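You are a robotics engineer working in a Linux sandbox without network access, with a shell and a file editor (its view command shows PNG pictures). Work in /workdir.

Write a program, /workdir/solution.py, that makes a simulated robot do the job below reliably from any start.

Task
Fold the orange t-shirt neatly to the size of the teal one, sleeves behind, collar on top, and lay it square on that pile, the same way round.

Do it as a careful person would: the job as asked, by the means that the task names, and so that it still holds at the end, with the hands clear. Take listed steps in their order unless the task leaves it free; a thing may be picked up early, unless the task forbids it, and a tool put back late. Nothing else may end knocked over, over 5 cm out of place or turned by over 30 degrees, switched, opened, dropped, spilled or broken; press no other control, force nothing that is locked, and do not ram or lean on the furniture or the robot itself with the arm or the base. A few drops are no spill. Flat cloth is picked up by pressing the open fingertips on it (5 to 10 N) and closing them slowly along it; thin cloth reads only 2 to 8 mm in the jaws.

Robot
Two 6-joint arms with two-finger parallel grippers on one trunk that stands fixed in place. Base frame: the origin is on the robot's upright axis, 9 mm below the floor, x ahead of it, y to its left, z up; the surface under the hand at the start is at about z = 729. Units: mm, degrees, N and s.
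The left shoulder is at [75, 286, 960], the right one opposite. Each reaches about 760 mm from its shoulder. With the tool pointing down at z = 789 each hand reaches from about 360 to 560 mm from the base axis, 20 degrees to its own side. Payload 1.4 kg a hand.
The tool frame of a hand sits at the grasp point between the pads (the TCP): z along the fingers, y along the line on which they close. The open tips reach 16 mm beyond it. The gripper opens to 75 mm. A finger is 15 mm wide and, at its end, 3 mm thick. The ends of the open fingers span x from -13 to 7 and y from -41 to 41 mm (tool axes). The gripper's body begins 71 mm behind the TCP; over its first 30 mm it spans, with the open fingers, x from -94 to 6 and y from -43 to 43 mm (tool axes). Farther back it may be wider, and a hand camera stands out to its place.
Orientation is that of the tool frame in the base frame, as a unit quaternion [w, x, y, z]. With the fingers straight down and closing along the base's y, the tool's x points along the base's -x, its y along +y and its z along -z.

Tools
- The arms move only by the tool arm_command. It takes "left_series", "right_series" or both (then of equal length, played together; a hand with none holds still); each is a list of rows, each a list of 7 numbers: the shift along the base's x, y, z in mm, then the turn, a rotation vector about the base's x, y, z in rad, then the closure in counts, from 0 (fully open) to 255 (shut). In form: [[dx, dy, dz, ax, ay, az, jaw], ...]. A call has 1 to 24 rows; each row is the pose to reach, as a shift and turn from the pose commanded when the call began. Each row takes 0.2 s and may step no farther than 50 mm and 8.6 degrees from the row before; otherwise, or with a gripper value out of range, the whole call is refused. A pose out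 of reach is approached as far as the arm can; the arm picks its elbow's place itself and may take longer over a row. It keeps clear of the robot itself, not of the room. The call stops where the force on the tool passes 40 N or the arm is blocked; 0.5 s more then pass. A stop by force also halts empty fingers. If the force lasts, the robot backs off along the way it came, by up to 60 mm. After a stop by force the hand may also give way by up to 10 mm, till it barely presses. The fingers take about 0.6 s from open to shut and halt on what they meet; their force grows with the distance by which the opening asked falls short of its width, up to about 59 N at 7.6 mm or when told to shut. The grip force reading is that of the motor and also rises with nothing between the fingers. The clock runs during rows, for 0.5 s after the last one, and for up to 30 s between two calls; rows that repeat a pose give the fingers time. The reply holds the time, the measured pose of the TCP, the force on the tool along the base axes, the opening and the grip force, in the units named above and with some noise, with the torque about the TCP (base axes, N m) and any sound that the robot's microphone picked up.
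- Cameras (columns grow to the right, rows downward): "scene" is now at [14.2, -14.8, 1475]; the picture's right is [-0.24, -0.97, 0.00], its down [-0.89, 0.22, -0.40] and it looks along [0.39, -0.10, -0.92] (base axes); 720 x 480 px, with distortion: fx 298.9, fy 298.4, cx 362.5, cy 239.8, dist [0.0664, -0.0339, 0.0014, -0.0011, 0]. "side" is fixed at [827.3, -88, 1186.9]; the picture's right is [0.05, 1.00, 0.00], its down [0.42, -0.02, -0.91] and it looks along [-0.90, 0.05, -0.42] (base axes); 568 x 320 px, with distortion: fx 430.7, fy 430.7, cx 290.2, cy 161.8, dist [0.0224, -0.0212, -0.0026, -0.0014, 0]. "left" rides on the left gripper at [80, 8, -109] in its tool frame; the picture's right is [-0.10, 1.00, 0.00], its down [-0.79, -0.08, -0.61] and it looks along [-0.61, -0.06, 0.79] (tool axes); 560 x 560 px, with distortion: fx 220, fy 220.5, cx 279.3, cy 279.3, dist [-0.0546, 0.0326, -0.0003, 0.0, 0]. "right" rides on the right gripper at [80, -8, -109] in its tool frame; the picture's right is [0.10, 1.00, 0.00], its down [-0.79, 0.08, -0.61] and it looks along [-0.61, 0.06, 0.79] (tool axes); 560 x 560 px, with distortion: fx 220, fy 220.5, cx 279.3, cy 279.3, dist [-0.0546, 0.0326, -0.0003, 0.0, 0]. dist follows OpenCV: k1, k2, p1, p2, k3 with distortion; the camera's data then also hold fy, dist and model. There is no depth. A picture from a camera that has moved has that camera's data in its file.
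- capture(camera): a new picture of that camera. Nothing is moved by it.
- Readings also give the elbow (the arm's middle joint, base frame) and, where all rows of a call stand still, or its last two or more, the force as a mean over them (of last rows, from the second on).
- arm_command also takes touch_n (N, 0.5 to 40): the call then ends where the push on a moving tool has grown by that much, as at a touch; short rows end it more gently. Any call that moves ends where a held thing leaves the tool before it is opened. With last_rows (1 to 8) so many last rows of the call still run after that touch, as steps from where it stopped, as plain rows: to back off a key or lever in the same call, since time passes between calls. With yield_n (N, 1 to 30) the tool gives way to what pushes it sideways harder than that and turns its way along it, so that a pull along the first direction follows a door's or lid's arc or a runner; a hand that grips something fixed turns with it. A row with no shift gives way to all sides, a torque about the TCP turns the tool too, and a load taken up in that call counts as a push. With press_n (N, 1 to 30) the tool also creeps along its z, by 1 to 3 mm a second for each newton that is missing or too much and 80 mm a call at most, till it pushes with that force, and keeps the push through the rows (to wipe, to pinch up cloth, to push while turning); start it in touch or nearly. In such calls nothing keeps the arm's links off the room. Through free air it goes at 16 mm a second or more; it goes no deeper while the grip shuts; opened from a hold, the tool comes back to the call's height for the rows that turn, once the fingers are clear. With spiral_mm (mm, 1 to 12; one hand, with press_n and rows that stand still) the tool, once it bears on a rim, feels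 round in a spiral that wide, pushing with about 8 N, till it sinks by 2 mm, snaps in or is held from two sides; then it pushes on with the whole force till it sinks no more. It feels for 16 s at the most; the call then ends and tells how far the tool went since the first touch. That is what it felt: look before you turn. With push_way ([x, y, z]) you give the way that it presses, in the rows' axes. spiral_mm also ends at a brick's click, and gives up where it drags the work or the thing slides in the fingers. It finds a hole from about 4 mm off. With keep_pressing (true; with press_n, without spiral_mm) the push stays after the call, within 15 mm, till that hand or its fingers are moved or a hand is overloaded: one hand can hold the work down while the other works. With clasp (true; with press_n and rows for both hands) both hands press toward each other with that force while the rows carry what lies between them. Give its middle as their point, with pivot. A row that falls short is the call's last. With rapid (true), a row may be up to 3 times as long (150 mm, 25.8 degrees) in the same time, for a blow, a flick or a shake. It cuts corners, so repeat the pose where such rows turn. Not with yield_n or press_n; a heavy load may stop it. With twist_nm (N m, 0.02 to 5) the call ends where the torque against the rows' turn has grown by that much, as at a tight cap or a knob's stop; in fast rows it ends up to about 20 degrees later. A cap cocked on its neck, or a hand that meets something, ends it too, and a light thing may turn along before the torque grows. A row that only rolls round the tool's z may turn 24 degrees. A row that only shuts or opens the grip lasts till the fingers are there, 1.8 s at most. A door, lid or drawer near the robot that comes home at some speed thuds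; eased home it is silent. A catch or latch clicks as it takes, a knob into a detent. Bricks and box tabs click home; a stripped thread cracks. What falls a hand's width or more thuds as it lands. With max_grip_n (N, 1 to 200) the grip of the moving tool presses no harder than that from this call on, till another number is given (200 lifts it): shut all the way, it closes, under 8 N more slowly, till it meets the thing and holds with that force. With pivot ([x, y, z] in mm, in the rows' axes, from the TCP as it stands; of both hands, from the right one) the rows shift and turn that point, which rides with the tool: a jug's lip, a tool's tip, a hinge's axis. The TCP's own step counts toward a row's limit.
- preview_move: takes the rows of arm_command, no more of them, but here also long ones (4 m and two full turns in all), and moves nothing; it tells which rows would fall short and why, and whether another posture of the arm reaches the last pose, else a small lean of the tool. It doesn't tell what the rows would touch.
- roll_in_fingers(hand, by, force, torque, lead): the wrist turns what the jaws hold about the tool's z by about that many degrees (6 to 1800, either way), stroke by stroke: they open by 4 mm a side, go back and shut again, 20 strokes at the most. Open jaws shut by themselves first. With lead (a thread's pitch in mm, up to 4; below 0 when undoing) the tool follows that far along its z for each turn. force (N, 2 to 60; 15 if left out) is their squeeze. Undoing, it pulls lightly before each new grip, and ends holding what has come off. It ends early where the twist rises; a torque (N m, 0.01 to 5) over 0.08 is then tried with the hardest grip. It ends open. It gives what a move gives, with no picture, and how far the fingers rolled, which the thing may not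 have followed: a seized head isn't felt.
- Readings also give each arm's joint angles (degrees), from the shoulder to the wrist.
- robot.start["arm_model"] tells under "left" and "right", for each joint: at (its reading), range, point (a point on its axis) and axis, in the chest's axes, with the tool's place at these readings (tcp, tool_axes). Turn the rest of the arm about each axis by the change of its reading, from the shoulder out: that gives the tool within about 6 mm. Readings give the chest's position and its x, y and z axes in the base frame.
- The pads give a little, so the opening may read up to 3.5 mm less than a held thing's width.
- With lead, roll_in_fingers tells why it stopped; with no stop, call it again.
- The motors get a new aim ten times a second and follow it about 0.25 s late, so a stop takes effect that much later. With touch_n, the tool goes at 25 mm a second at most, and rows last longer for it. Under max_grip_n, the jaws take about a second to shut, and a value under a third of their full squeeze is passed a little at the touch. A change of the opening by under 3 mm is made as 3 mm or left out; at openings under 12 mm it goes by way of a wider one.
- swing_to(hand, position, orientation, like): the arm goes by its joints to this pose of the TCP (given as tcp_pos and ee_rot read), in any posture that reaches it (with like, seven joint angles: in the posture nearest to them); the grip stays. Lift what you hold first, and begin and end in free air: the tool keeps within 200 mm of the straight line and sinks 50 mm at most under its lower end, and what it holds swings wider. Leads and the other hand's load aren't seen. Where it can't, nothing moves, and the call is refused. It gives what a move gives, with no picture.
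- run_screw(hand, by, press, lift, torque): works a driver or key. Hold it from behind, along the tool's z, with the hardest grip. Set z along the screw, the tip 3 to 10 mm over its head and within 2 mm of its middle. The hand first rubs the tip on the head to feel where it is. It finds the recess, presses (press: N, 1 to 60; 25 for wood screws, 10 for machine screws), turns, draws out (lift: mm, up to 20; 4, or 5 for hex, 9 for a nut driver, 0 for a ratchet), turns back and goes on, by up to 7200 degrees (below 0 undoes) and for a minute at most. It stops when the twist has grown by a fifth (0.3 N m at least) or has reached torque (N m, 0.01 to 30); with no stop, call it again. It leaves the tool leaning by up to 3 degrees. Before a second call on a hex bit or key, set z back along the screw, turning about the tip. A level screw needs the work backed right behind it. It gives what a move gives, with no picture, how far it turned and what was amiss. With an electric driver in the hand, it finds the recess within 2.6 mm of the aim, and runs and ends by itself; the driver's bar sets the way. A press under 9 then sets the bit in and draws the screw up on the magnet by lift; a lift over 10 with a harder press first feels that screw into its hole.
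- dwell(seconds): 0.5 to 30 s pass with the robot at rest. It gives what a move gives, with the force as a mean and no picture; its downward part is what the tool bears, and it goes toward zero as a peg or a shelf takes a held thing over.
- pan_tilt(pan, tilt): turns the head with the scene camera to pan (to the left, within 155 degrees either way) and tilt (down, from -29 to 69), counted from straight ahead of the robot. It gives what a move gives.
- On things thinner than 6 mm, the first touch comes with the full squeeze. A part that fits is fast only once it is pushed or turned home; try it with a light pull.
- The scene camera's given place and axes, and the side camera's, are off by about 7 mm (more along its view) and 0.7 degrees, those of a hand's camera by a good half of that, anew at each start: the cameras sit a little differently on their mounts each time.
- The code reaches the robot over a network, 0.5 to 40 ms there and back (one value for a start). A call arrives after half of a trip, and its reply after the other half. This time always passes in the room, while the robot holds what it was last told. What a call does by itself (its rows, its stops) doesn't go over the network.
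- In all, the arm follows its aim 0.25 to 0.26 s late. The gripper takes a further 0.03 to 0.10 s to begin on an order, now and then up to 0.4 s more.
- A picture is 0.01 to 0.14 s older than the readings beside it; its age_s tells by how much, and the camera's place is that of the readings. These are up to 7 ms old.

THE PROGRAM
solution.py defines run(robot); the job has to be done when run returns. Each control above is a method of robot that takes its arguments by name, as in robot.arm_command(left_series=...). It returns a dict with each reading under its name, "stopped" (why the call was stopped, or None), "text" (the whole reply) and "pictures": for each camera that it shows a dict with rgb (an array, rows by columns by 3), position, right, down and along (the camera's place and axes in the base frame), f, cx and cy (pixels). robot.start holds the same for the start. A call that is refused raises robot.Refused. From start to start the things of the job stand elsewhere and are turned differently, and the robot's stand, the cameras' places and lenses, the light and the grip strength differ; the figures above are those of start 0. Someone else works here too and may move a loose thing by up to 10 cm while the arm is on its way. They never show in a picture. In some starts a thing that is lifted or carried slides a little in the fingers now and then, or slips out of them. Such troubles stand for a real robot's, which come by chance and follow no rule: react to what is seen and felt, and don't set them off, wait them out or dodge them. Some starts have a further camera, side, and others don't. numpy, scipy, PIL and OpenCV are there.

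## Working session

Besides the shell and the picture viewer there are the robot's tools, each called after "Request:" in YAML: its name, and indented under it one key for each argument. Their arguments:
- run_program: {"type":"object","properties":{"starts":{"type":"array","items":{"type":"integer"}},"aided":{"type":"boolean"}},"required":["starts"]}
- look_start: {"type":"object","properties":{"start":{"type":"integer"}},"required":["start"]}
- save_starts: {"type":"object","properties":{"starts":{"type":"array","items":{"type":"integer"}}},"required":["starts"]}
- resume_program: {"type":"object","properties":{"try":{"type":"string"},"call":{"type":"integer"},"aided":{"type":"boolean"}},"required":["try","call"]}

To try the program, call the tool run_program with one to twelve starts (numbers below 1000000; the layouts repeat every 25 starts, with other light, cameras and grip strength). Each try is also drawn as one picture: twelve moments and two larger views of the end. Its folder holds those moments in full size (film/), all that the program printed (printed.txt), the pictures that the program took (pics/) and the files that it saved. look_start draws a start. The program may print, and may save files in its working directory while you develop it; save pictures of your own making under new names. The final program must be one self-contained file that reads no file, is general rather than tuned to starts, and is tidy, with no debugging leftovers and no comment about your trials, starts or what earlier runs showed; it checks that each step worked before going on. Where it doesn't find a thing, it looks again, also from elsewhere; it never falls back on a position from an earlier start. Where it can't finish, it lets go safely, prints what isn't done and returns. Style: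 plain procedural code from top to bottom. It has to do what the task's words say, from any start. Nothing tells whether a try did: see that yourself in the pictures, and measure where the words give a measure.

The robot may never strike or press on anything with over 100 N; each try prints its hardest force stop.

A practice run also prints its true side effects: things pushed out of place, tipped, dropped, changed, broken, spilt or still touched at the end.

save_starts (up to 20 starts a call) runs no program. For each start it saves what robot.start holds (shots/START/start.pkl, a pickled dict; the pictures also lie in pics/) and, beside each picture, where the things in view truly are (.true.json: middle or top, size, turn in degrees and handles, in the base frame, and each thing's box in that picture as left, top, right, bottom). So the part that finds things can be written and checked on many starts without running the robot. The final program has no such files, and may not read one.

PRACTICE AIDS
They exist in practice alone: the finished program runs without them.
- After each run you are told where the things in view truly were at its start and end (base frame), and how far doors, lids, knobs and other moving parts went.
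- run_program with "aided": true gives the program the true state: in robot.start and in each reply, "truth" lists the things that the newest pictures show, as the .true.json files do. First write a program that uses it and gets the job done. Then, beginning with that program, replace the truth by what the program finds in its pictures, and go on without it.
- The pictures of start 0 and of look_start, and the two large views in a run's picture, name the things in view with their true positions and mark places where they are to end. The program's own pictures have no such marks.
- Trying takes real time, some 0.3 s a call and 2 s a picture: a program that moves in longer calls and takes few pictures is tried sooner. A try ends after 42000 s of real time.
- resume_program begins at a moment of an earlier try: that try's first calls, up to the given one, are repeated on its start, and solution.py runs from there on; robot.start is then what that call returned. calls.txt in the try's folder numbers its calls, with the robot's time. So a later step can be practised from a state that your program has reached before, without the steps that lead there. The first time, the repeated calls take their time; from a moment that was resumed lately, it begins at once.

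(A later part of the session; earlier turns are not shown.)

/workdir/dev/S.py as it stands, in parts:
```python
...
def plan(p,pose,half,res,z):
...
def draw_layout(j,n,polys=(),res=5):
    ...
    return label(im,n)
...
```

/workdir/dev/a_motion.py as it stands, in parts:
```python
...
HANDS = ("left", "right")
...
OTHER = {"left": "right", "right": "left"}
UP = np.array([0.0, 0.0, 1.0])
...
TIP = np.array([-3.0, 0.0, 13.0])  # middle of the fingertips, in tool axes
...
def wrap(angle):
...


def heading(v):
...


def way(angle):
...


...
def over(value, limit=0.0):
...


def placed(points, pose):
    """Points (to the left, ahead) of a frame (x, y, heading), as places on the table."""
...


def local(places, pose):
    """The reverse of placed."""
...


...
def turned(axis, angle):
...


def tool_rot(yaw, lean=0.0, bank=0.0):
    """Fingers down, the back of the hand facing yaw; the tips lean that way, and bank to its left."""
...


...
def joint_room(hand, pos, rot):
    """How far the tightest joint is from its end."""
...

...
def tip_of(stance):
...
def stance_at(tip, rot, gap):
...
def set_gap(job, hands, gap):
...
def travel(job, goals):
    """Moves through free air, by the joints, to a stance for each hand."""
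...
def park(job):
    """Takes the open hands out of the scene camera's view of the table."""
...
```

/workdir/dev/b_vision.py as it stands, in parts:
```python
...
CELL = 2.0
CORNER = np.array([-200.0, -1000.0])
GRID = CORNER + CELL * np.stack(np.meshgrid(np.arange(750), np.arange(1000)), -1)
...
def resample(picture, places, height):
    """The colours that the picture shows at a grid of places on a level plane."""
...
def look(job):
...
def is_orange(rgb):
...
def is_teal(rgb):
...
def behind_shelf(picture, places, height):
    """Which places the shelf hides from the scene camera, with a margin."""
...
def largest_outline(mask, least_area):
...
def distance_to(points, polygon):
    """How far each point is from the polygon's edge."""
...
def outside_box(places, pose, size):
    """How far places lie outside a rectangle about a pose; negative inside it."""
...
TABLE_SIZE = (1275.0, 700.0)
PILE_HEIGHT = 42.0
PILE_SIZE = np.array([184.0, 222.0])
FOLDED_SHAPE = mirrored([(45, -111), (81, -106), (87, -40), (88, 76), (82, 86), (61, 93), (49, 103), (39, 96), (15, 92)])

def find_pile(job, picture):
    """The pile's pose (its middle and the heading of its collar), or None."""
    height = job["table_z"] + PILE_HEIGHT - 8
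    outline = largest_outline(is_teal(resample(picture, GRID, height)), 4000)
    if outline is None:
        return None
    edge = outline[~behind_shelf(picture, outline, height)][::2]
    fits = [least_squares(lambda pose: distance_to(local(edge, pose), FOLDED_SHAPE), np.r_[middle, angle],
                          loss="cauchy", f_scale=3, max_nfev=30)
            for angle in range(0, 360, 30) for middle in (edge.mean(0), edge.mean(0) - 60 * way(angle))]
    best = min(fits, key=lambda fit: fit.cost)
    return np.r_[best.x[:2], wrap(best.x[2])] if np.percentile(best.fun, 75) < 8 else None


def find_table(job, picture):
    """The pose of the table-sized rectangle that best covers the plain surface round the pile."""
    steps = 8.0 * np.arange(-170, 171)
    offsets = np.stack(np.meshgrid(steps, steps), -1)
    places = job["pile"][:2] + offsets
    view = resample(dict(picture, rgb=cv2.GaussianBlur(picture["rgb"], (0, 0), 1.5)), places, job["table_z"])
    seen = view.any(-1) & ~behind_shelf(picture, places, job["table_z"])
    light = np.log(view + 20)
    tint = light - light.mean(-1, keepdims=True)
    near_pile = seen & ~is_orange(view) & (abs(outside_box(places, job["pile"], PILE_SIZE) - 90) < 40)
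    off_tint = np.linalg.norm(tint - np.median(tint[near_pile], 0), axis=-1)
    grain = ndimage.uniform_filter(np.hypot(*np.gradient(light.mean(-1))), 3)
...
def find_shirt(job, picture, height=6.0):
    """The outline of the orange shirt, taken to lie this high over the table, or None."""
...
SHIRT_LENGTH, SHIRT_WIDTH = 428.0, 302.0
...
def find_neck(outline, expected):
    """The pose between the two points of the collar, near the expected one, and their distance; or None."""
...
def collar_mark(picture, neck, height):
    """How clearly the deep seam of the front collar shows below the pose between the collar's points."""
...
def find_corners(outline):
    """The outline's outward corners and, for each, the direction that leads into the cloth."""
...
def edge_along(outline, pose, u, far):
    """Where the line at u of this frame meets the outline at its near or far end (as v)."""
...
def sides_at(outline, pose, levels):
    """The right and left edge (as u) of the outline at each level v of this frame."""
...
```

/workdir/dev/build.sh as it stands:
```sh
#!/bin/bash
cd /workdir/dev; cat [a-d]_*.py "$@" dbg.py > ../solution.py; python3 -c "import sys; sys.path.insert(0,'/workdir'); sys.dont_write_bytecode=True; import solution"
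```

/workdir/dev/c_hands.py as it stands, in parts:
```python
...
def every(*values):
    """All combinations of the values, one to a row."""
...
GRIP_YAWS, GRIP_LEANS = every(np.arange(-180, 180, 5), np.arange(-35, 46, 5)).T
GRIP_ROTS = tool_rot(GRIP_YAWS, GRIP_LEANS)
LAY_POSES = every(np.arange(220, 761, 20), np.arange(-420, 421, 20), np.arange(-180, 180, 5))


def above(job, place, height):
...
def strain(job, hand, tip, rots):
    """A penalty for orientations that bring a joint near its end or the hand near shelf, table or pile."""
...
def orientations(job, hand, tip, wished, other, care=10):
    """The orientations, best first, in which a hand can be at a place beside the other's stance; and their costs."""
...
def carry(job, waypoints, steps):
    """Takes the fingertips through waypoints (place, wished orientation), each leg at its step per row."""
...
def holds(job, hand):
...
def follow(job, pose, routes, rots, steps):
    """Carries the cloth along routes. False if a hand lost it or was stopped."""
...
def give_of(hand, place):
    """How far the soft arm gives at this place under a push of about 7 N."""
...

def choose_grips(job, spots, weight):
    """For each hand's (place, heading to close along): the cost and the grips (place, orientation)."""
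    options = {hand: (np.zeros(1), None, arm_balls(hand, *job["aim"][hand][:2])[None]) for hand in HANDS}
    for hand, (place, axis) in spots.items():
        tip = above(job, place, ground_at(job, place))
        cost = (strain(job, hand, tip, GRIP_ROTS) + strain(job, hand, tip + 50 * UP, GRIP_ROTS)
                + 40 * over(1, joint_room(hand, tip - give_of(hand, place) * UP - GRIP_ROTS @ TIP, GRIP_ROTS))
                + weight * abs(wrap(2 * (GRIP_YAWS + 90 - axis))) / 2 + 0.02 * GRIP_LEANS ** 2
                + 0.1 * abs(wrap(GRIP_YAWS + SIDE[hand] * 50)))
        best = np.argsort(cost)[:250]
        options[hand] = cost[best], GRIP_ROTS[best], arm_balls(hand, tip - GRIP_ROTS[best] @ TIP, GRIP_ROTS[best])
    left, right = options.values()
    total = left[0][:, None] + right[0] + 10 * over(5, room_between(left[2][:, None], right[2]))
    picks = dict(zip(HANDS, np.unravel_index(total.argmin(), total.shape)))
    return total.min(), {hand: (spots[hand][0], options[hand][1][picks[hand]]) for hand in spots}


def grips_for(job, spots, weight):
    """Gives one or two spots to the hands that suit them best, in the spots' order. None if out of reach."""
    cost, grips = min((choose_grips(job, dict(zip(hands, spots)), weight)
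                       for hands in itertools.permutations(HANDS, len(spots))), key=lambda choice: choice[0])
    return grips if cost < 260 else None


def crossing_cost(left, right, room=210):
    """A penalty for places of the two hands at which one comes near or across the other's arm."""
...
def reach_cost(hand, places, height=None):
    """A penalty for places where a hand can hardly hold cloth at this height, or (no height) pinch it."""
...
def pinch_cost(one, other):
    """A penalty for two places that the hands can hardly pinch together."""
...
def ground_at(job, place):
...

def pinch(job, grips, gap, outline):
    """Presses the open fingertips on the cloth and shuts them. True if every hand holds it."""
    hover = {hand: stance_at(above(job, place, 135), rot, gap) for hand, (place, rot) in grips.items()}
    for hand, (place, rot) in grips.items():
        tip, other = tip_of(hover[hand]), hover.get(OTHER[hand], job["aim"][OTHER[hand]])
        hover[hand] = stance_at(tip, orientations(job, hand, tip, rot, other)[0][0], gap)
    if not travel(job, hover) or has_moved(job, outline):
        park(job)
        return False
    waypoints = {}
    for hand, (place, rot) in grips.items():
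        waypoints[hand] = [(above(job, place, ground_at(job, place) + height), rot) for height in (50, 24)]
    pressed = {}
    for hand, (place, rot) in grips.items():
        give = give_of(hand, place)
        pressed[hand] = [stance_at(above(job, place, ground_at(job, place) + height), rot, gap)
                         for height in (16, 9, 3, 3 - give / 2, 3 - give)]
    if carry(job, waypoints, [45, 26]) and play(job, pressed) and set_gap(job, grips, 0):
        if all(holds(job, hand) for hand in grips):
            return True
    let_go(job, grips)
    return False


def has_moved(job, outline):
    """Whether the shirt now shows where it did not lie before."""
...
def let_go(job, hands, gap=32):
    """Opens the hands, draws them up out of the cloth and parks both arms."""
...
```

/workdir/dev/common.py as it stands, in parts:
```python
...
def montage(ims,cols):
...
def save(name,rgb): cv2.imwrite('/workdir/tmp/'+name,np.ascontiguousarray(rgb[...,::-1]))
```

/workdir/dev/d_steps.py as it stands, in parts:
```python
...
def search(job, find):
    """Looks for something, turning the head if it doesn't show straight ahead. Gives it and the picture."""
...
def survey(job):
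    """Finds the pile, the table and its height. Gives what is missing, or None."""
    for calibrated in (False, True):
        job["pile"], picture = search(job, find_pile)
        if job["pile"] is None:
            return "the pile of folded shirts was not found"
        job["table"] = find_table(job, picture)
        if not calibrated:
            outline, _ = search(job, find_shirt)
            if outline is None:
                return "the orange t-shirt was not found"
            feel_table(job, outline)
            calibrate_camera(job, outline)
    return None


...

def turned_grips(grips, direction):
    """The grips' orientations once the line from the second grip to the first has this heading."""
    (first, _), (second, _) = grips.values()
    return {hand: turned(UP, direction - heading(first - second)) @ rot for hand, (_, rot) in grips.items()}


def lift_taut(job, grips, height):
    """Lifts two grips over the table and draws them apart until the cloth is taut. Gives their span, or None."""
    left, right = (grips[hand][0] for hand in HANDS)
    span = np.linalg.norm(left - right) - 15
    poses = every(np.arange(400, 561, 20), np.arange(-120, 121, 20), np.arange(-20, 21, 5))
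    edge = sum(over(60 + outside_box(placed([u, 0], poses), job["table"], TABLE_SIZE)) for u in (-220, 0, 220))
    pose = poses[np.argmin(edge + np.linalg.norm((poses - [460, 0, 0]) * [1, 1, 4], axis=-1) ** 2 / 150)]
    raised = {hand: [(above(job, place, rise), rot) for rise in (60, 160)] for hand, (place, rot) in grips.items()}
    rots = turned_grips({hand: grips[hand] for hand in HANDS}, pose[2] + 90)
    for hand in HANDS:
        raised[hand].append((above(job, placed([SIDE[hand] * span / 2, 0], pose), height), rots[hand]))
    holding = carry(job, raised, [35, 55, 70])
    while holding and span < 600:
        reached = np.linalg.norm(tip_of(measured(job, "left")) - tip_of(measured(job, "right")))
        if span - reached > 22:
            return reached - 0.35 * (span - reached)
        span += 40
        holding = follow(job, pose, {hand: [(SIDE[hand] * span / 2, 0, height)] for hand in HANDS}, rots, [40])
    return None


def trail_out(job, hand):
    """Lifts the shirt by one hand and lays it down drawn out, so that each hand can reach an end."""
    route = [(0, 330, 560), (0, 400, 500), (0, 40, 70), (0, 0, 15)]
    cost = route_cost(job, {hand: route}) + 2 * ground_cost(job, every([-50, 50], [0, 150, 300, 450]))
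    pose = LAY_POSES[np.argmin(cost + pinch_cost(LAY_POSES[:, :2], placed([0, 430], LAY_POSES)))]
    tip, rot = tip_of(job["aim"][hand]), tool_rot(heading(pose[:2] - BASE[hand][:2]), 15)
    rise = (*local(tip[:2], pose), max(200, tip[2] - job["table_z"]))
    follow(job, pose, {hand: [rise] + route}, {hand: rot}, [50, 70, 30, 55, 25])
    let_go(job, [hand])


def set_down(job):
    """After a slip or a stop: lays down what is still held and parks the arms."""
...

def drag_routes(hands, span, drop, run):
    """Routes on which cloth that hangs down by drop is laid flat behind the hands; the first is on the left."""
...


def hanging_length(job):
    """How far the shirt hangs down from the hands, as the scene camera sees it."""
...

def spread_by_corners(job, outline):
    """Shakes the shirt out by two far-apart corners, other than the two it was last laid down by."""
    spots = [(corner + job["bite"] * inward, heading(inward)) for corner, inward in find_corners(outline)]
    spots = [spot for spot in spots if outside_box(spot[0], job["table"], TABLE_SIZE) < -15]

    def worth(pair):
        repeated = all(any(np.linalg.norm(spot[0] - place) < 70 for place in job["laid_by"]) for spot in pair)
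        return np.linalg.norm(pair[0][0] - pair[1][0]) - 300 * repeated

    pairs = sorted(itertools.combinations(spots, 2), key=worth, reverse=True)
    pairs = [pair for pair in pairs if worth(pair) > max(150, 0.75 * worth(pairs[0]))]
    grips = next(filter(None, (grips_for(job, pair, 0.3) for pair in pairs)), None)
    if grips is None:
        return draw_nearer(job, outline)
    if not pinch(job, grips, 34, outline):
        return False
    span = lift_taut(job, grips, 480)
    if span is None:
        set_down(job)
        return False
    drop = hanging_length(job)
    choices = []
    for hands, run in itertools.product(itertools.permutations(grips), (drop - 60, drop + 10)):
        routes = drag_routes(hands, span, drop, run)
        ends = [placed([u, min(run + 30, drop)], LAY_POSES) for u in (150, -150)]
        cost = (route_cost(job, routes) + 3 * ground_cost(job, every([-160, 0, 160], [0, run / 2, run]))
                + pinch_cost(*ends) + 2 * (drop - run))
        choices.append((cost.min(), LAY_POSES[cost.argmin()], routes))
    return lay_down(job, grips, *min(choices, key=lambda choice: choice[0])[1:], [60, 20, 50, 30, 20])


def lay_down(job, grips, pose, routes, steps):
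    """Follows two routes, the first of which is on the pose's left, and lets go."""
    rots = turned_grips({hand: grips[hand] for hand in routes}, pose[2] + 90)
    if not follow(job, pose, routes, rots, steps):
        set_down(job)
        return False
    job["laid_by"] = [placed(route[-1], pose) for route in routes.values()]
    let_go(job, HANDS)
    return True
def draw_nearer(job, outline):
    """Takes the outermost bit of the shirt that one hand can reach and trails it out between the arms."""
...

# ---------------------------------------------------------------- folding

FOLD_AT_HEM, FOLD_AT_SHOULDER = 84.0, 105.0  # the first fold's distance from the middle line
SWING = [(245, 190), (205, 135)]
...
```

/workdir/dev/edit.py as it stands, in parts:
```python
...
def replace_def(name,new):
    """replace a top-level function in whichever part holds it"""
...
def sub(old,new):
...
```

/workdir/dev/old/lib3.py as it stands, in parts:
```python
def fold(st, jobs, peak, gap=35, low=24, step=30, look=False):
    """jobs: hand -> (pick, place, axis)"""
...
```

```bash
cd /workdir/dev && cp d_steps.py old/d_steps_v1.py && sed -i 's/\[a-d\]_/[a-f]_/' S.py edit.py build.sh && python3 - <<'E'
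from edit import *
s=open('d_steps.py').read()
i=s.index('\n\n# ---------------------------------------------------------------- folding')
open('d_steps.py','w').write(s[:i])
replace_def('has_moved','')
sub('def pinch(job, grips, gap, outline):','def pinch(job, grips, gap=34):')
sub('if not travel(job, hover) or has_moved(job, outline):','if not travel(job, hover):')
sub('            if not pinch(job, grips, 34, outline):','            if not pinch(job, grips):')
sub('LAY_POSES = every(np.arange(220, 761, 20)','LAY_POSES = every(np.arange(180, 761, 20)')
replace_def('ground_cost','''
def ground_cost(job, footprint, poses=LAY_POSES):
    """For each pose, a penalty for points (u, v) of the cloth that come near the pile or the table's edge."""
    cost = 0
    for point in footprint:
        places = placed(point, poses)
        cost = cost + (over(40, outside_box(places, job["pile"], PILE_SIZE)) ** 2
                       + 0.3 * over(30 + outside_box(places, job["table"], TABLE_SIZE)) ** 2)
    return np.sqrt(cost)
''')
replace_def('route_cost','''
def route_cost(routes, room=180):
    """For each of LAY_POSES, a penalty for routes that the hands can hardly follow; no height means a pinch."""
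    cost = 0
    for points in zip(*routes.values()):
        places = {hand: placed(point, LAY_POSES) for hand, point in zip(routes, points)}
        cost = cost + sum(reach_cost(hand, places[hand], *point[2:]) for hand, point in zip(routes, points))
        if len(places) == 2:
            cost += crossing_cost(places["left"], places["right"], room)
    return cost


def side_by_side(hands, span, profile):
    """Routes of two hands, the first on the left, along a profile of (v, height)."""
    return {hand: [(side * span / 2, *point) for point in profile] for hand, side in zip(hands, (1, -1))}


def cheapest(choices):
    return min(choices, key=lambda choice: choice[0])
''')
sub('route_cost(job, {hand: route})','route_cost({hand: route})')
sub('''    cost, grips = min((choose_grips(job, dict(zip(hands, spots)), weight)
                       for hands in itertools.permutations(HANDS, len(spots))), key=lambda choice: choice[0])
    return grips if cost < 260 else None''','''    cost, grips = cheapest(choose_grips(job, dict(zip(hands, spots)), weight)
                           for hands in itertools.permutations(HANDS, len(spots)))
    return grips if cost < OUT_OF_REACH else None''')
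sub('GRIP_ROTS = tool_rot(GRIP_YAWS, GRIP_LEANS)\n','GRIP_ROTS = tool_rot(GRIP_YAWS, GRIP_LEANS)\nOUT_OF_REACH = 260.0  # grips that cost more are not tried\n')
replace_def('drag_routes','')
replace_def('lay_down','')
replace_def('spread_by_corners','''
def spread_by_corners(job, outline):
    """Shakes the shirt out by two far-apart corners, other than the two it was last laid down by."""
    spots = [(corner + job["bite"] * inward, heading(inward)) for corner, inward in find_corners(outline)]
    spots = [spot for spot in spots if outside_box(spot[0], job["table"], TABLE_SIZE) < -15]

    def worth(pair):
        repeated = all(any(np.linalg.norm(spot[0] - place) < 70 for place in job["laid_by"]) for spot in pair)
        return np.linalg.norm(pair[0][0] - pair[1][0]) - 300 * repeated

    pairs = sorted(itertools.combinations(spots, 2), key=worth, reverse=True)
    pairs = [pair for pair in pairs if worth(pair) > max(150, 0.75 * worth(pairs[0]))]
    grips = next(filter(None, (grips_for(job, pair, 0.3) for pair in pairs)), None)
    if grips is None:
        draw_nearer(job, outline)
    elif pinch(job, grips):
        lay_open(job, grips, lift_taut(job, grips, 480))


def lay_open(job, grips, span):
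    """Lays the shirt, which hangs between the hands, flat behind them and lets go."""
    if span is None:
        set_down(job)
        return
    drop = hanging_length(job)
    choices = []
    for hands, run in itertools.product(itertools.permutations(grips), (drop - 60, drop + 10)):
        routes = side_by_side(hands, span, [(run, drop + 45), (run - 10, drop), (60, 55), (30, 18), (0, 12)])
        ends = [placed([u, min(run + 30, drop)], LAY_POSES) for u in (150, -150)]
        cost = (route_cost(routes) + 3 * ground_cost(job, every([-160, 0, 160], [0, run / 2, run]))
                + pinch_cost(*ends) + 2 * (drop - run))
        choices.append((cost.min(), LAY_POSES[cost.argmin()], routes))
    _, pose, routes = cheapest(choices)
    if follow(job, pose, routes, turned_grips(grips, routes, pose), [60, 20, 50, 30, 20]):
        job["laid_by"] = [placed(route[-1], pose) for route in routes.values()]
        let_go(job, HANDS)
    else:
        set_down(job)
''')
replace_def('turned_grips','''
def turned_grips(grips, hands, pose):
    """The grips' orientations once they are side by side in the frame of the pose, the first hand on the left."""
    first, second = (grips[hand][0] for hand in hands)
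    return {hand: turned(UP, pose[2] + 90 - heading(first - second)) @ rot for hand, (_, rot) in grips.items()}
''')
sub('turned_grips({hand: grips[hand] for hand in HANDS}, pose[2] + 90)','turned_grips(grips, HANDS, pose)')
sub('''            if not pinch(job, grips):
                return False
            job["laid_by"] = []
            trail_out(job, *grips)
            return True
    return False''','''            if pinch(job, grips):
                trail_out(job, *grips)
            return''')
sub('''[50, 70, 30, 55, 25])
    let_go(job, [hand])''','''[50, 70, 30, 55, 25])
    job["laid_by"] = []
    let_go(job, [hand])''')
sub('''        if all(holds(job, hand) for hand in grips):
            return True
    let_go(job, grips)''','''        if all(holds(job, hand) for hand in grips):
            job["bite"] = FIRST_BITE
            return True
    job["bite"] = min(job["bite"] + 5, 27)
    let_go(job, grips)''')
sub('OUT_OF_REACH = 260.0','FIRST_BITE = 12.0  # how far inside an edge to pinch; more after a miss\nOUT_OF_REACH = 260.0')

replace_def('find_pile','''
def find_pile(job, picture):
    """The pile's pose (its middle and the heading of its collar), or None. Once known, it may be partly covered."""
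    height = job["table_z"] + PILE_HEIGHT - 8
    view = resample(picture, GRID, height)
    outline = largest_outline(is_teal(view), 5000)
    if outline is None:
        return None
    columns, rows = np.round((outline - CORNER) / CELL).astype(int).T
    covered = cv2.dilate(cv2.erode(is_orange(view).astype(np.uint8), np.ones((5, 5))), np.ones((15, 15)))
    edge = outline[~behind_shelf(picture, outline, height) & (covered[rows, columns] == 0)][::2]
    if len(edge) < 40:
        return None
    known = job["pile"]

    def misses(pose):
        change = [] if known is None else (pose - known) / [40, 40, 3]
        return np.r_[distance_to(local(edge, pose), FOLDED_SHAPE), change]

    guesses = [np.r_[edge.mean(0) - shift * way(angle), angle if known is None else known[2]]
               for angle in range(0, 360, 30) for shift in (0, 60)]
    best = min((least_squares(misses, guess, loss="cauchy", f_scale=3, max_nfev=30) for guess in guesses),
               key=lambda fit: fit.cost)
    return np.r_[best.x[:2], wrap(best.x[2])] if np.percentile(best.fun, 75) < 8 else None
''')
E
cat > e_fold.py <<'E'


# ---------------------------------------------------------------- folding the sides
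# The shirt hangs by the corners of its hem and its top is laid down, front up. One hand keeps its corner, the
# other takes the shoulder on that side. Laid face down by these two, that side falls over the back.
# In both lays the first of the hands is on the pose's left; side is 1 if that one keeps its corner, else -1.

COLLAR_LAY = [(0, 483), (-8, 438), (-215, 235), (-265, 230)]
SIDE_LAY = [(420, 405), (70, 50), (35, 18), (0, 12)]
SIDE_SPAN = 372.0  # from the hem's corner to the grip on the shoulder
SHOULDER_GRIP = 105.0  # from the middle line
KEEPER_REST = np.array([185.0, -270.0, 130.0])


def arc(start, end, rise):
    """A route over which an edge is turned from one point (u, v) to another."""
    turns = np.linspace(0, np.pi, 7)[1:]
    return np.c_[start + np.outer(1 - np.cos(turns), np.subtract(end, start)) / 2, 14 + rise * over(np.sin(turns)) ** 1.6]


def plan_lays(job, hands):
    """The cost, the side and the poses of the collar's lay and the face-down lay that suit the table best."""
    choices = []
    for side in (1, -1):
        keeper, other = hands[::side]
        first = (route_cost(side_by_side(hands, SHIRT_WIDTH, COLLAR_LAY))
                 + 2 * route_cost({keeper: [KEEPER_REST * [side, 1, 1]], other: [(side * SHOULDER_GRIP, -35)]})
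                 + 4 * ground_cost(job, every([-170, 0, 170], [0, -120])))
        footprint = [(-230, 0), (0, 0), (200, 40), (-240, 150), (0, 150), (190, 150), (-165, 350), (0, 270), (170, 290)]
        second = (route_cost(side_by_side(hands, SIDE_SPAN, SIDE_LAY[::3]))
                  + 2 * route_cost({keeper: [(side * 160, 270)], other: [(-side * 155, 330)]})
                  + 6 * ground_cost(job, np.multiply(footprint, [side, 1])))
        choices.append((first.min() + second.min(), side, LAY_POSES[first.argmin()], LAY_POSES[second.argmin()]))
    return cheapest(choices)


def take_by_hem(job, outline, hem, corners):
    """Lifts the shirt by both corners of its hem. Gives the grips, the left corner's first, and their span."""
    inwards = hem[2] + np.array([-45, 45])
    spots = list(zip(corners + (job["bite"] + 4) * way(inwards), inwards))
    choices = [choose_grips(job, dict(zip(hands, spots)), 0.3) for hands in itertools.permutations(HANDS)]
    choices = [(cost + plan_lays(job, tuple(grips))[0], grips) for cost, grips in choices if cost < OUT_OF_REACH]
    if not choices:
        spread_by_corners(job, outline)
        return None
    grips = cheapest(choices)[1]
    if not pinch(job, grips):
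        return None
    span = lift_taut(job, grips, 500)
    if span is None or not 235 < span < 330:
        lay_open(job, grips, span)
        return None
    return grips, span


def lay_collar(job, grips, span):
    """Lays the shirt's top down until it lies smooth and front up. Gives the order of the hands and the plan."""
    hands = tuple(grips)
    for attempt in range(4):
        _, side, pose, next_pose = plan_lays(job, hands)
        if not follow(job, pose, side_by_side(hands, span, COLLAR_LAY), turned_grips(grips, hands, pose), [50, 15, 45, 25]):
            set_down(job)
            return None
        picture = look(job)
        neck, width, cost = find_neck(find_shirt(job, picture), pose)
        mark = collar_mark(picture, neck, job["table_z"] + 6)
        print("PLAN collar %.0f w%.0f m%.2f" % (cost, width, mark), np.r_[placed([0, -100], neck), neck[2]], local(neck[:2], pose), pose, side)
        smooth = cost < 65 and 84 < width < 112
        if smooth and mark > 0.46:
            return hands, side, pose, next_pose
        if smooth or attempt % 2:
            hands = hands[::-1]
        carry(job, {hand: [(above(job, tip_of(job["aim"][hand]), 490), job["aim"][hand][1])] for hand in HANDS}, [55])
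    lay_open(job, grips, span)
    return None


def take_shoulder(job, hand, side, pose):
    """Pinches the shoulder where its side is to fold. Gives the grip, or None."""
    for _ in range(3):
        outline = find_shirt(job, look(job))
        neck, width, cost = find_neck(outline, pose)
        print("PLAN neck %.0f w%.0f" % (cost, width), np.r_[placed([0, -100], neck), neck[2]], local(neck[:2], pose))
        u = side * SHOULDER_GRIP
        place = placed([u, np.clip(edge_along(outline, neck, u, True), -45, -10) - job["bite"]], neck)
        cost, grips = choose_grips(job, {hand: (place, neck[2] + 90)}, 2.0)
        if cost < OUT_OF_REACH and pinch(job, grips, 32):
            return grips[hand]
    return None


def fold_first_side(job, grips, hands, side, pose, next_pose):
    """Lays the shirt face down with one side over its back. False if a hand lost its hold."""
    keeper, other = hands[::side]
    rest, rots = KEEPER_REST * [side, 1, 1], turned_grips(grips, hands, pose)
    let_go(job, [other])
    shoulder = follow(job, pose, {keeper: [rest]}, rots, [40]) and take_shoulder(job, other, side, pose)
    if shoulder:
        grips = {keeper: (placed(rest, pose), rots[keeper]), other: shoulder}
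        rots = turned_grips(grips, hands, next_pose)
        raised = {keeper: [(above(job, grips[keeper][0], height), grips[keeper][1]) for height in (130, 190, 330)],
                  other: [(above(job, shoulder[0], height), shoulder[1]) for height in (60, 190, 330)]}
        corner = np.array([side * SIDE_SPAN / 2, 0])
        if (carry(job, raised, [35, 55, 55])
                and follow(job, next_pose, side_by_side(hands, SIDE_SPAN, SIDE_LAY[:1]), rots, [45])
                and follow(job, next_pose, side_by_side(hands, SIDE_SPAN, SIDE_LAY[1:]), rots, [65, 30, 20])
                and follow(job, next_pose, {keeper: arc(corner, corner + [-side * 11, 125], 55)}, rots, [25] * 6)):
            let_go(job, HANDS)
            return True
    set_down(job)
    return False


def fold_second_side(job, hands, side, pose):
    """Turns the other sleeve and side over the back. Gives the heading of the collar, or None."""
    keeper, other = hands[::side]
    for _ in range(3):
        outline = find_shirt(job, look(job))
        neck, width, cost = find_neck(outline, np.r_[placed([-side * 230, 90], pose), pose[2] - side * 95])
        points = local(outline, neck) * [side, 1]
        corner = points[np.argmax(points @ [1, -1])]
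        neck[2] = heading(neck[:2] - placed((corner - [SHIRT_WIDTH / 2, 0]) * [side, 1], neck))
        points = local(outline, neck) * [side, 1]
        folded = -(side * sides_at(outline, neck, [-70, -140, -210, -300, -390])).min(1)
        tip, corner = (points[np.argmax(points @ outward)] for outward in ([1, 0.45], [1, -1]))
        print("PLAN S1 %.0f w%.0f" % (cost, width), np.r_[placed([side * 60, -210], neck), neck[2]], folded, tip, corner)
        starts = {other: tip - job["bite"] * np.array([1.2, 0.7]), keeper: corner - job["bite"] * np.array([1.2, -0.8])}
        folds = {other: 116 + 0.4 * (92 - folded[:2].mean()), keeper: 92}
        cost, grips = choose_grips(job, {hand: (placed(start * [side, 1], neck), neck[2] + 90)
                                         for hand, start in starts.items()}, 0.3)
        if cost < OUT_OF_REACH and pinch(job, grips, 32):
            routes = {hand: arc((u, v), (2 * folds[hand] - u, v), 0.85 * (u - folds[hand])) * [side, 1, 1]
                      for hand, (u, v) in starts.items()}
            follow(job, neck, routes, {hand: rot for hand, (_, rot) in grips.items()}, [25] * 6)
            let_go(job, HANDS)
            return neck[2]
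    return None


# ---------------------------------------------------------------- folding in half

HALF_SPAN = 124.0
HALF_FOLD = [(-50, 60), (-85, 140), (-150, 190), (-230, 180), (-320, 110), (-385, 45), (-402, 30)]
UNCURL = [(-450, 30), (-455, 70)]
STRIP_MARKS = [(0, -85), (0, -335)]  # where the strip is pressed to slide it


def measure_strip(outline, collar):
    """The pose of the strip's collar end, in line with the middles of both its ends."""
    pose = np.r_[outline.mean(0), collar]
    levels = np.array([-395.0, -370, -345, -110, -85, -60])
    for _ in range(3):
        pose[:2] = placed([0, local(outline, pose)[:, 1].max()], pose)
        slope, offset = np.polyfit(levels, sides_at(outline, pose, levels).mean(1), 1)
        pose = np.r_[placed([offset, 0], pose), pose[2] + np.degrees(np.arctan(slope))]
    return pose


def between(start, goal, share, pivot=(0.0, 0.0)):
    """The pose part of the way to the goal, if the point pivot of the frame goes straight."""
    angle = start[..., 2] + share * wrap(goal[..., 2] - start[..., 2])
    middle = (1 - share) * placed(pivot, start) + share * placed(pivot, goal)
    origin = placed(np.negative(pivot), np.concatenate([middle, angle[..., None]], -1))
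    return np.concatenate([origin, angle[..., None]], -1)


def pressing_rots(job, hand, mark, poses):
    """The cost and the orientations in which a hand stays on a point of the cloth as this passes through poses."""
    places = placed(mark, poses)
    turns = np.round((poses[:, 2] - poses[0, 2]) / 5).astype(int)
    order = np.array([np.roll(np.arange(len(GRIP_ROTS)).reshape(-1, 72), -turn, 1) for turn in turns])
    costs = np.array([pressing_cost(job, hand, place)[picks] for place, picks in zip(places, order)])
    total = costs.min(1).mean(0) + 0.1 * abs(wrap(2 * (GRIP_YAWS[:72] - poses[0, 2])))
    yaw = total.argmin()
    return total[yaw], [GRIP_ROTS[picks[cost[:, yaw].argmin(), yaw]] for picks, cost in zip(order, costs)]


def slide(job, marks, poses):
    """Presses open fingertips on points of the folded shirt and slides it, as it lies, through the poses."""
    waypoints = {}
    for hand, mark in marks.items():
        places, rots = placed(mark, poses), pressing_rots(job, hand, mark, poses)[1]
        ground = ground_at(job, places[0])
        waypoints[hand] = ([(above(job, places[0], ground + 40), rots[0])]
                           + [(above(job, place, ground + 8 - 0.3 * give_of(hand, place)), rot)
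                              for place, rot in zip(places, rots)]
                           + [(above(job, places[-1], ground + height), rots[-1]) for height in (6, 40, 130)])
    grips = {hand: (points[0][0][:2], points[0][1]) for hand, points in waypoints.items()}
    if hover(job, grips, 75):
        carry(job, waypoints, [40, 10] + [15] * (len(poses) - 1) + [2, 18, 50])
    park(job)


def plan_half_fold(job, strip, marks):
    """The best pose of the strip for carrying its collar away from the robot, over its hem."""
    footprint = every([-95, 95], [0, -145, -290, -440])
    cost = (route_cost(side_by_side(HANDS[::-1], HALF_SPAN, [(-35, 0), HALF_FOLD[-1], UNCURL[0]]), 140)
            + 0.5 * route_cost({hand: [(*mark, 0)] for hand, mark in marks.items()}, 140)
            + 0.5 * abs(wrap(LAY_POSES[:, 2] - 180)) + 10 * over(abs(wrap(LAY_POSES[:, 2] - strip[2])), 120))
    for share, weight in ((0.35, 2), (0.7, 2), (1, 6)):
        cost += weight * ground_cost(job, footprint, between(strip, LAY_POSES, share, (0, -210)))
    return LAY_POSES[cost.argmin()]


def fold_in_half(job, collar, ends):
    """Slides the strip to where both hands have room and carries its shoulders over its hem. Gives the new pose."""
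    marks = dict(zip(ends, STRIP_MARKS))
    outline = find_shirt(job, look(job), 12)
    strip = measure_strip(outline, collar)
    print("PLAN S2", np.r_[placed([0, -210], strip), strip[2]], np.ptp(sides_at(outline, strip, np.arange(-60, -401, -40)), axis=1))
    goal = plan_half_fold(job, strip, marks)
    slide(job, marks, np.array([between(strip, goal, share, (0, -210)) for share in np.linspace(0, 1, 8)]))
    for _ in range(3):
        outline = find_shirt(job, look(job), 12)
        strip = measure_strip(outline, goal[2])
        print("PLAN slid", np.r_[placed([0, -210], strip), strip[2]], strip, goal)
        spots = {hand: (placed([u, edge_along(outline, strip, u, True) - job["bite"] - 8], strip), strip[2])
                 for hand, u in zip(HANDS, (-HALF_SPAN / 2, HALF_SPAN / 2))}
        cost, grips = choose_grips(job, spots, 1.0)
        if cost < OUT_OF_REACH and pinch(job, grips):
            rots = {hand: rot for hand, (_, rot) in grips.items()}
            follow(job, strip, side_by_side(HANDS[::-1], HALF_SPAN, HALF_FOLD), rots, [30] * len(HALF_FOLD))
            set_gap(job, HANDS, 20)
            follow(job, strip, side_by_side(HANDS[::-1], HALF_SPAN, UNCURL), rots, [15, 25])
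            let_go(job, HANDS, 20)
            return np.r_[placed([0, -340], strip), strip[2] + 180]
    return None


# ---------------------------------------------------------------- stacking

BESIDE_PILE = 245.0  # from the pile's middle to that of the folded shirt before it is drawn up


def measure_folded(outline, collar):
    """The pose and size of the folded shirt whose collar points about this way."""
    def misses(guess):
        return distance_to(local(outline[::3], guess), FOLDED_SHAPE * guess[3:] / PILE_SIZE)

    fits = [least_squares(misses, np.r_[outline.mean(0), collar + turn, PILE_SIZE], loss="soft_l1", f_scale=3, max_nfev=40)
            for turn in (-25, 0, 25)]
    best = min(fits, key=lambda fit: fit.cost).x
    return best[:3], best[3:]


def slide_folded(job, start, goal):
    """Slides the folded shirt toward the goal, as far as one hand can take it."""
    choices = []
    for hand, reach in itertools.product(HANDS, (1.0, 0.6, 0.3)):
        poses = np.array([between(start, goal, share) for share in np.linspace(0, reach, 7)])
        choices.append((pressing_rots(job, hand, (0, 0), poses)[0] + 150 * (1 - reach), hand, poses))
    _, hand, poses = cheapest(choices)
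    slide(job, {hand: (0, 0)}, poses)


def draw_onto_pile(job, folded, size):
    """Pinches the edge next to the pile through all layers and draws the shirt up on top."""
    pile, u = job["pile"], 22 - size[0] / 2
    place = placed([u, 0], folded)
    _, hand, grips = cheapest((cost + reach_cost(hand, placed([u, 0], pile), 60), hand, grips) for hand in HANDS
                              for cost, grips in [choose_grips(job, {hand: (place, folded[2] + 90)}, 1.0)])
    if not pinch(job, grips, 60):
        return False
    start, aside = local(place, pile)
    route = [(start - 10, aside, 50), (start - 50, 0, 105), (40, 0, 115), (u + 40, 0, 100), (u + 2, 0, 70), (u, 0, 58)]
    follow(job, pile, {hand: route}, {hand: turned(UP, pile[2] - folded[2]) @ grips[hand][1]}, [20] * len(route))
    let_go(job, [hand], 45)
    return True


def look_again(job, height=6.0):
    """Notes where the pile is now. Gives the shirt's outline, or None, and the picture."""
    outline, picture = search(job, lambda job, picture: find_shirt(job, picture, height))
    pile = find_pile(job, picture)
    if pile is not None:
        job["pile"] = pile
    return outline, picture


def lay_on_pile(job, folded):
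    """Brings the folded shirt beside the pile and from there on top of it."""
    for attempt in range(8):
        outline, picture = look_again(job, 12)
        folded, size = measure_folded(outline, folded[2])
        beside = np.r_[placed([BESIDE_PILE, 0], job["pile"]), job["pile"][2]]
        miss = np.r_[local(folded[:2], beside), wrap(folded[2] - beside[2])]
        print("PLAN packet", folded, size, miss)
        if np.any(abs(miss) > [40, 20, 6]) and attempt < 5:
            folded = slide_folded(job, folded, beside)
        elif draw_onto_pile(job, folded, size):
            return True
    return False
E
python3 - <<'E'
from edit import *
sub('''    slide(job, {hand: (0, 0)}, poses)
''','''    slide(job, {hand: (0, 0)}, poses)
    return poses[-1]
''')
sub('''        cost = (strain(job, hand, tip, GRIP_ROTS) + strain(job, hand, tip + 50 * UP, GRIP_ROTS)
                + 40 * over(1, joint_room(hand, tip - give_of(hand, place) * UP - GRIP_ROTS @ TIP, GRIP_ROTS))
                + weight * abs(wrap(2 * (GRIP_YAWS + 90 - axis))) / 2 + 0.02 * GRIP_LEANS ** 2
                + 0.1''','''        cost = (pressing_cost(job, hand, place) + weight * abs(wrap(2 * (GRIP_YAWS + 90 - axis))) / 2
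                + 0.1''')
sub('''def choose_grips(''','''def pressing_cost(job, hand, place):
    """For each of GRIP_ROTS, a penalty for coming down at this place and pressing there."""
    tip = above(job, place, ground_at(job, place))
    return (strain(job, hand, tip, GRIP_ROTS) + strain(job, hand, tip + 50 * UP, GRIP_ROTS) + 0.02 * GRIP_LEANS ** 2
            + 40 * over(1, joint_room(hand, tip - give_of(hand, place) * UP - GRIP_ROTS @ TIP, GRIP_ROTS)))


def choose_grips(''')
sub('''def pinch(job, grips, gap=34):
    """Presses the open fingertips on the cloth and shuts them. True if every hand holds it."""
    hover = {hand: stance_at(above(job, place, 135), rot, gap) for hand, (place, rot) in grips.items()}
    for hand, (place, rot) in grips.items():
        tip, other = tip_of(hover[hand]), hover.get(OTHER[hand], job["aim"][OTHER[hand]])
        hover[hand] = stance_at(tip, orientations(job, hand, tip, rot, other)[0][0], gap)
    if not travel(job, hover):
''','''def hover(job, grips, gap):
    """Brings the hands over their grips, opened by gap. False if the robot stopped on the way."""
    goals = {hand: stance_at(above(job, place, 135), rot, gap) for hand, (place, rot) in grips.items()}
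    for hand, (place, rot) in grips.items():
        tip, other = tip_of(goals[hand]), goals.get(OTHER[hand], job["aim"][OTHER[hand]])
        goals[hand] = stance_at(tip, orientations(job, hand, tip, rot, other)[0][0], gap)
    return travel(job, goals)


def pinch(job, grips, gap=34):
    """Presses the open fingertips on the cloth and shuts them. True if every hand holds it."""
    if not hover(job, grips, gap):
''')
E
cat > p1.py <<'E'
from S import *
import time
L=pickle.load(open('layouts.pkl','rb')); ims=[]
only=eval(sys.argv[1]) if len(sys.argv)>1 else range(25)
for n in range(25):
    j=L[n]; out=[]
    for hands in (HANDS,HANDS[::-1]):
        t=time.time(); c,side,a,b=plan_lays(j,hands); t=time.time()-t
        strip=np.r_[placed([-side*230,90],b),b[2]-side*95]
        g=plan_half_fold(j,strip,dict(zip(hands[::-side],STRIP_MARKS)))
        out.append('%4.0f %2d %s %s H %s'%(c,side,a,b,g))
        F=np.array([(-230,0),(200,40),(170,290),(0,270),(-165,350),(-240,150)])*[side,1]
        if n in only: ims.append(draw_layout(j,'%d %.0f'%(n,c),[(placed(F,b),(255,100,0)),(placed([(-170,0),(170,0),(170,-120),(0,-265),(-170,-120)],a),(0,150,0)),(placed([(-92,-20),(0,0),(92,-20),(92,-440),(-92,-440)],g),(0,0,255))],res=6))
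    print('%2d'%n,*out,sep=' | ')
print(t)
save('m.png',montage(ims,6))
E
python3 p1.py "[1,4,9,12,16,17,19,20,21]"
```

```text
 0 |   44  1 [ 560. -120.  -25.] [280.  60. -10.] H [ 240. -100. -170.] |   20  1 [420. 180. 150.] [ 700.    0. -180.] H [240. 100. 170.]
 1 |   95 -1 [560. 120.  25.] [ 320. -160.   20.] H [240.  20. 175.] |   20  1 [420. 180. 150.] [ 700.    0. -180.] H [240.  20. 175.]
 2 |  421 -1 [560. 120.  25.] [300. 140. -15.] H [260.  40. 175.] |   38  1 [420. 180. 150.] [720.  80. 175.] H [260.  40. 175.]
 3 |   46 -1 [560. 120.  25.] [280. -40.  10.] H [240. 120. 170.] |   20  1 [420. 180. 150.] [ 700.    0. -180.] H [240. 100. 170.]
 4 |  107 -1 [560. 120.  25.] [300. 100.  -5.] H [280. 100. 170.] |   20  1 [420. 180. 150.] [ 700.    0. -180.] H [280.  80. 170.]
 5 |   50 -1 [560. 120.  25.] [280. -20.   5.] H [280.  80. 170.] |   20  1 [420. 180. 150.] [ 700.    0. -180.] H [260.  60. 175.]
 6 |  462 -1 [540.  40.  15.] [ 280. -180.   10.] H [260.  20. 175.] |   50 -1 [ 440. -140. -145.] [720.  40. 175.] H [ 260.  -40. -175.]
 7 |   62 -1 [560. 120.  25.] [280. 160. -10.] H [260. 100. 170.] |   20  1 [420. 180. 150.] [ 700.    0. -180.] H [240. 100. 170.]
 8 |   65  1 [ 560. -120.  -25.] [ 280. -120.   10.] H [ 240. -100. -170.] |   20 -1 [ 340. -380. -165.] [ 700.    0. -180.] H [ 240. -100. -170.]
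 9 |  287  1 [ 580. -160.  -25.] [320. -80.   0.] H [ 260.   60. -180.] |   23 -1 [ 440. -260. -160.] [ 700.  -60. -170.] H [ 260.    0. -175.]
10 |  343  1 [ 560. -120.  -25.] [320. -80.  -5.] H [ 280. -200. -160.] |   24 -1 [ 420. -300. -155.] [ 700.  -80. -170.] H [ 280. -200. -160.]
11 |  344  1 [540. -60. -20.] [ 280. -180.    5.] H [ 260.  -80. -170.] |   32 -1 [ 420. -200. -150.] [ 720.  -20. -180.] H [ 260.  -80. -170.]
12 |  260 -1 [540. 220.  45.] [260. 300. -10.] H [240. 260. 160.] |   67  1 [440. 260. 160.] [680. 220. 170.] H [240. 240. 165.]
13 |   75  1 [ 560. -120.  -25.] [300.  40. -15.] H [ 240.  -60. -170.] |   20  1 [420. 180. 150.] [ 700.    0. -180.] H [240.   0. 170.]
14 |   44  1 [ 560. -120.  -25.] [280.  60. -10.] H [ 240. -100. -170.] |   20  1 [420. 180. 150.] [ 700.    0. -180.] H [240. 100. 170.]
15 |   50  1 [ 560. -120.  -25.] [280.  20.  -5.] H [ 280. -200. -160.] |   20  1 [420. 180. 150.] [ 700.    0. -180.] H [260.  40. 175.]
16 |  224 -1 [520.  40.  15.] [260. 260.  -5.] H [220. 300. 165.] |  190  1 [420. 180. 150.] [640. 280. 175.] H [220. 300. 165.]
17 |  501  1 [ 600. -220.  -25.] [260. -80.  -5.] H [ 240.    0. -175.] |   33  1 [440. 140. 145.] [ 700. -100. -170.] H [260.  20. 175.]
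18 |   62 -1 [560. 120.  25.] [280. 160. -10.] H [260. 100. 170.] |   23  1 [420. 180. 150.] [700.  60. 170.] H [240. 100. 170.]
19 |  334 -1 [540. 140.  35.] [280. 320. -15.] H [220. 280. 165.] |  189  1 [420. 260. 160.] [640. 280. 170.] H [300. 200. 145.]
20 |  242 -1 [520.  40.  15.] [260. 220. -10.] H [260. 120. 140.] |  281  1 [420. 220. 150.] [700. -40. 170.] H [260. 140. 140.]
21 |   75 -1 [580. 160.  25.] [280. 180. -10.] H [260.  80. 175.] |   28  1 [420. 180. 150.] [700. 120. 170.] H [260.  80. 175.]
22 |   44 -1 [560. 120.  25.] [280. -60.  10.] H [240. 100. 170.] |   20  1 [420. 180. 150.] [ 700.    0. -180.] H [240. 100. 170.]
23 |  128 -1 [560. 120.  25.] [320. 100.   0.] H [280.  80. 170.] |   20  1 [420. 180. 150.] [ 700.    0. -180.] H [280.  80. 170.]
24 |   94  1 [ 560. -120.  -25.] [300.  40. -15.] H [ 240. -100. -170.] |   20  1 [420. 180. 150.] [ 700.    0. -180.] H [260.   0. 175.]
0.7846555709838867
```

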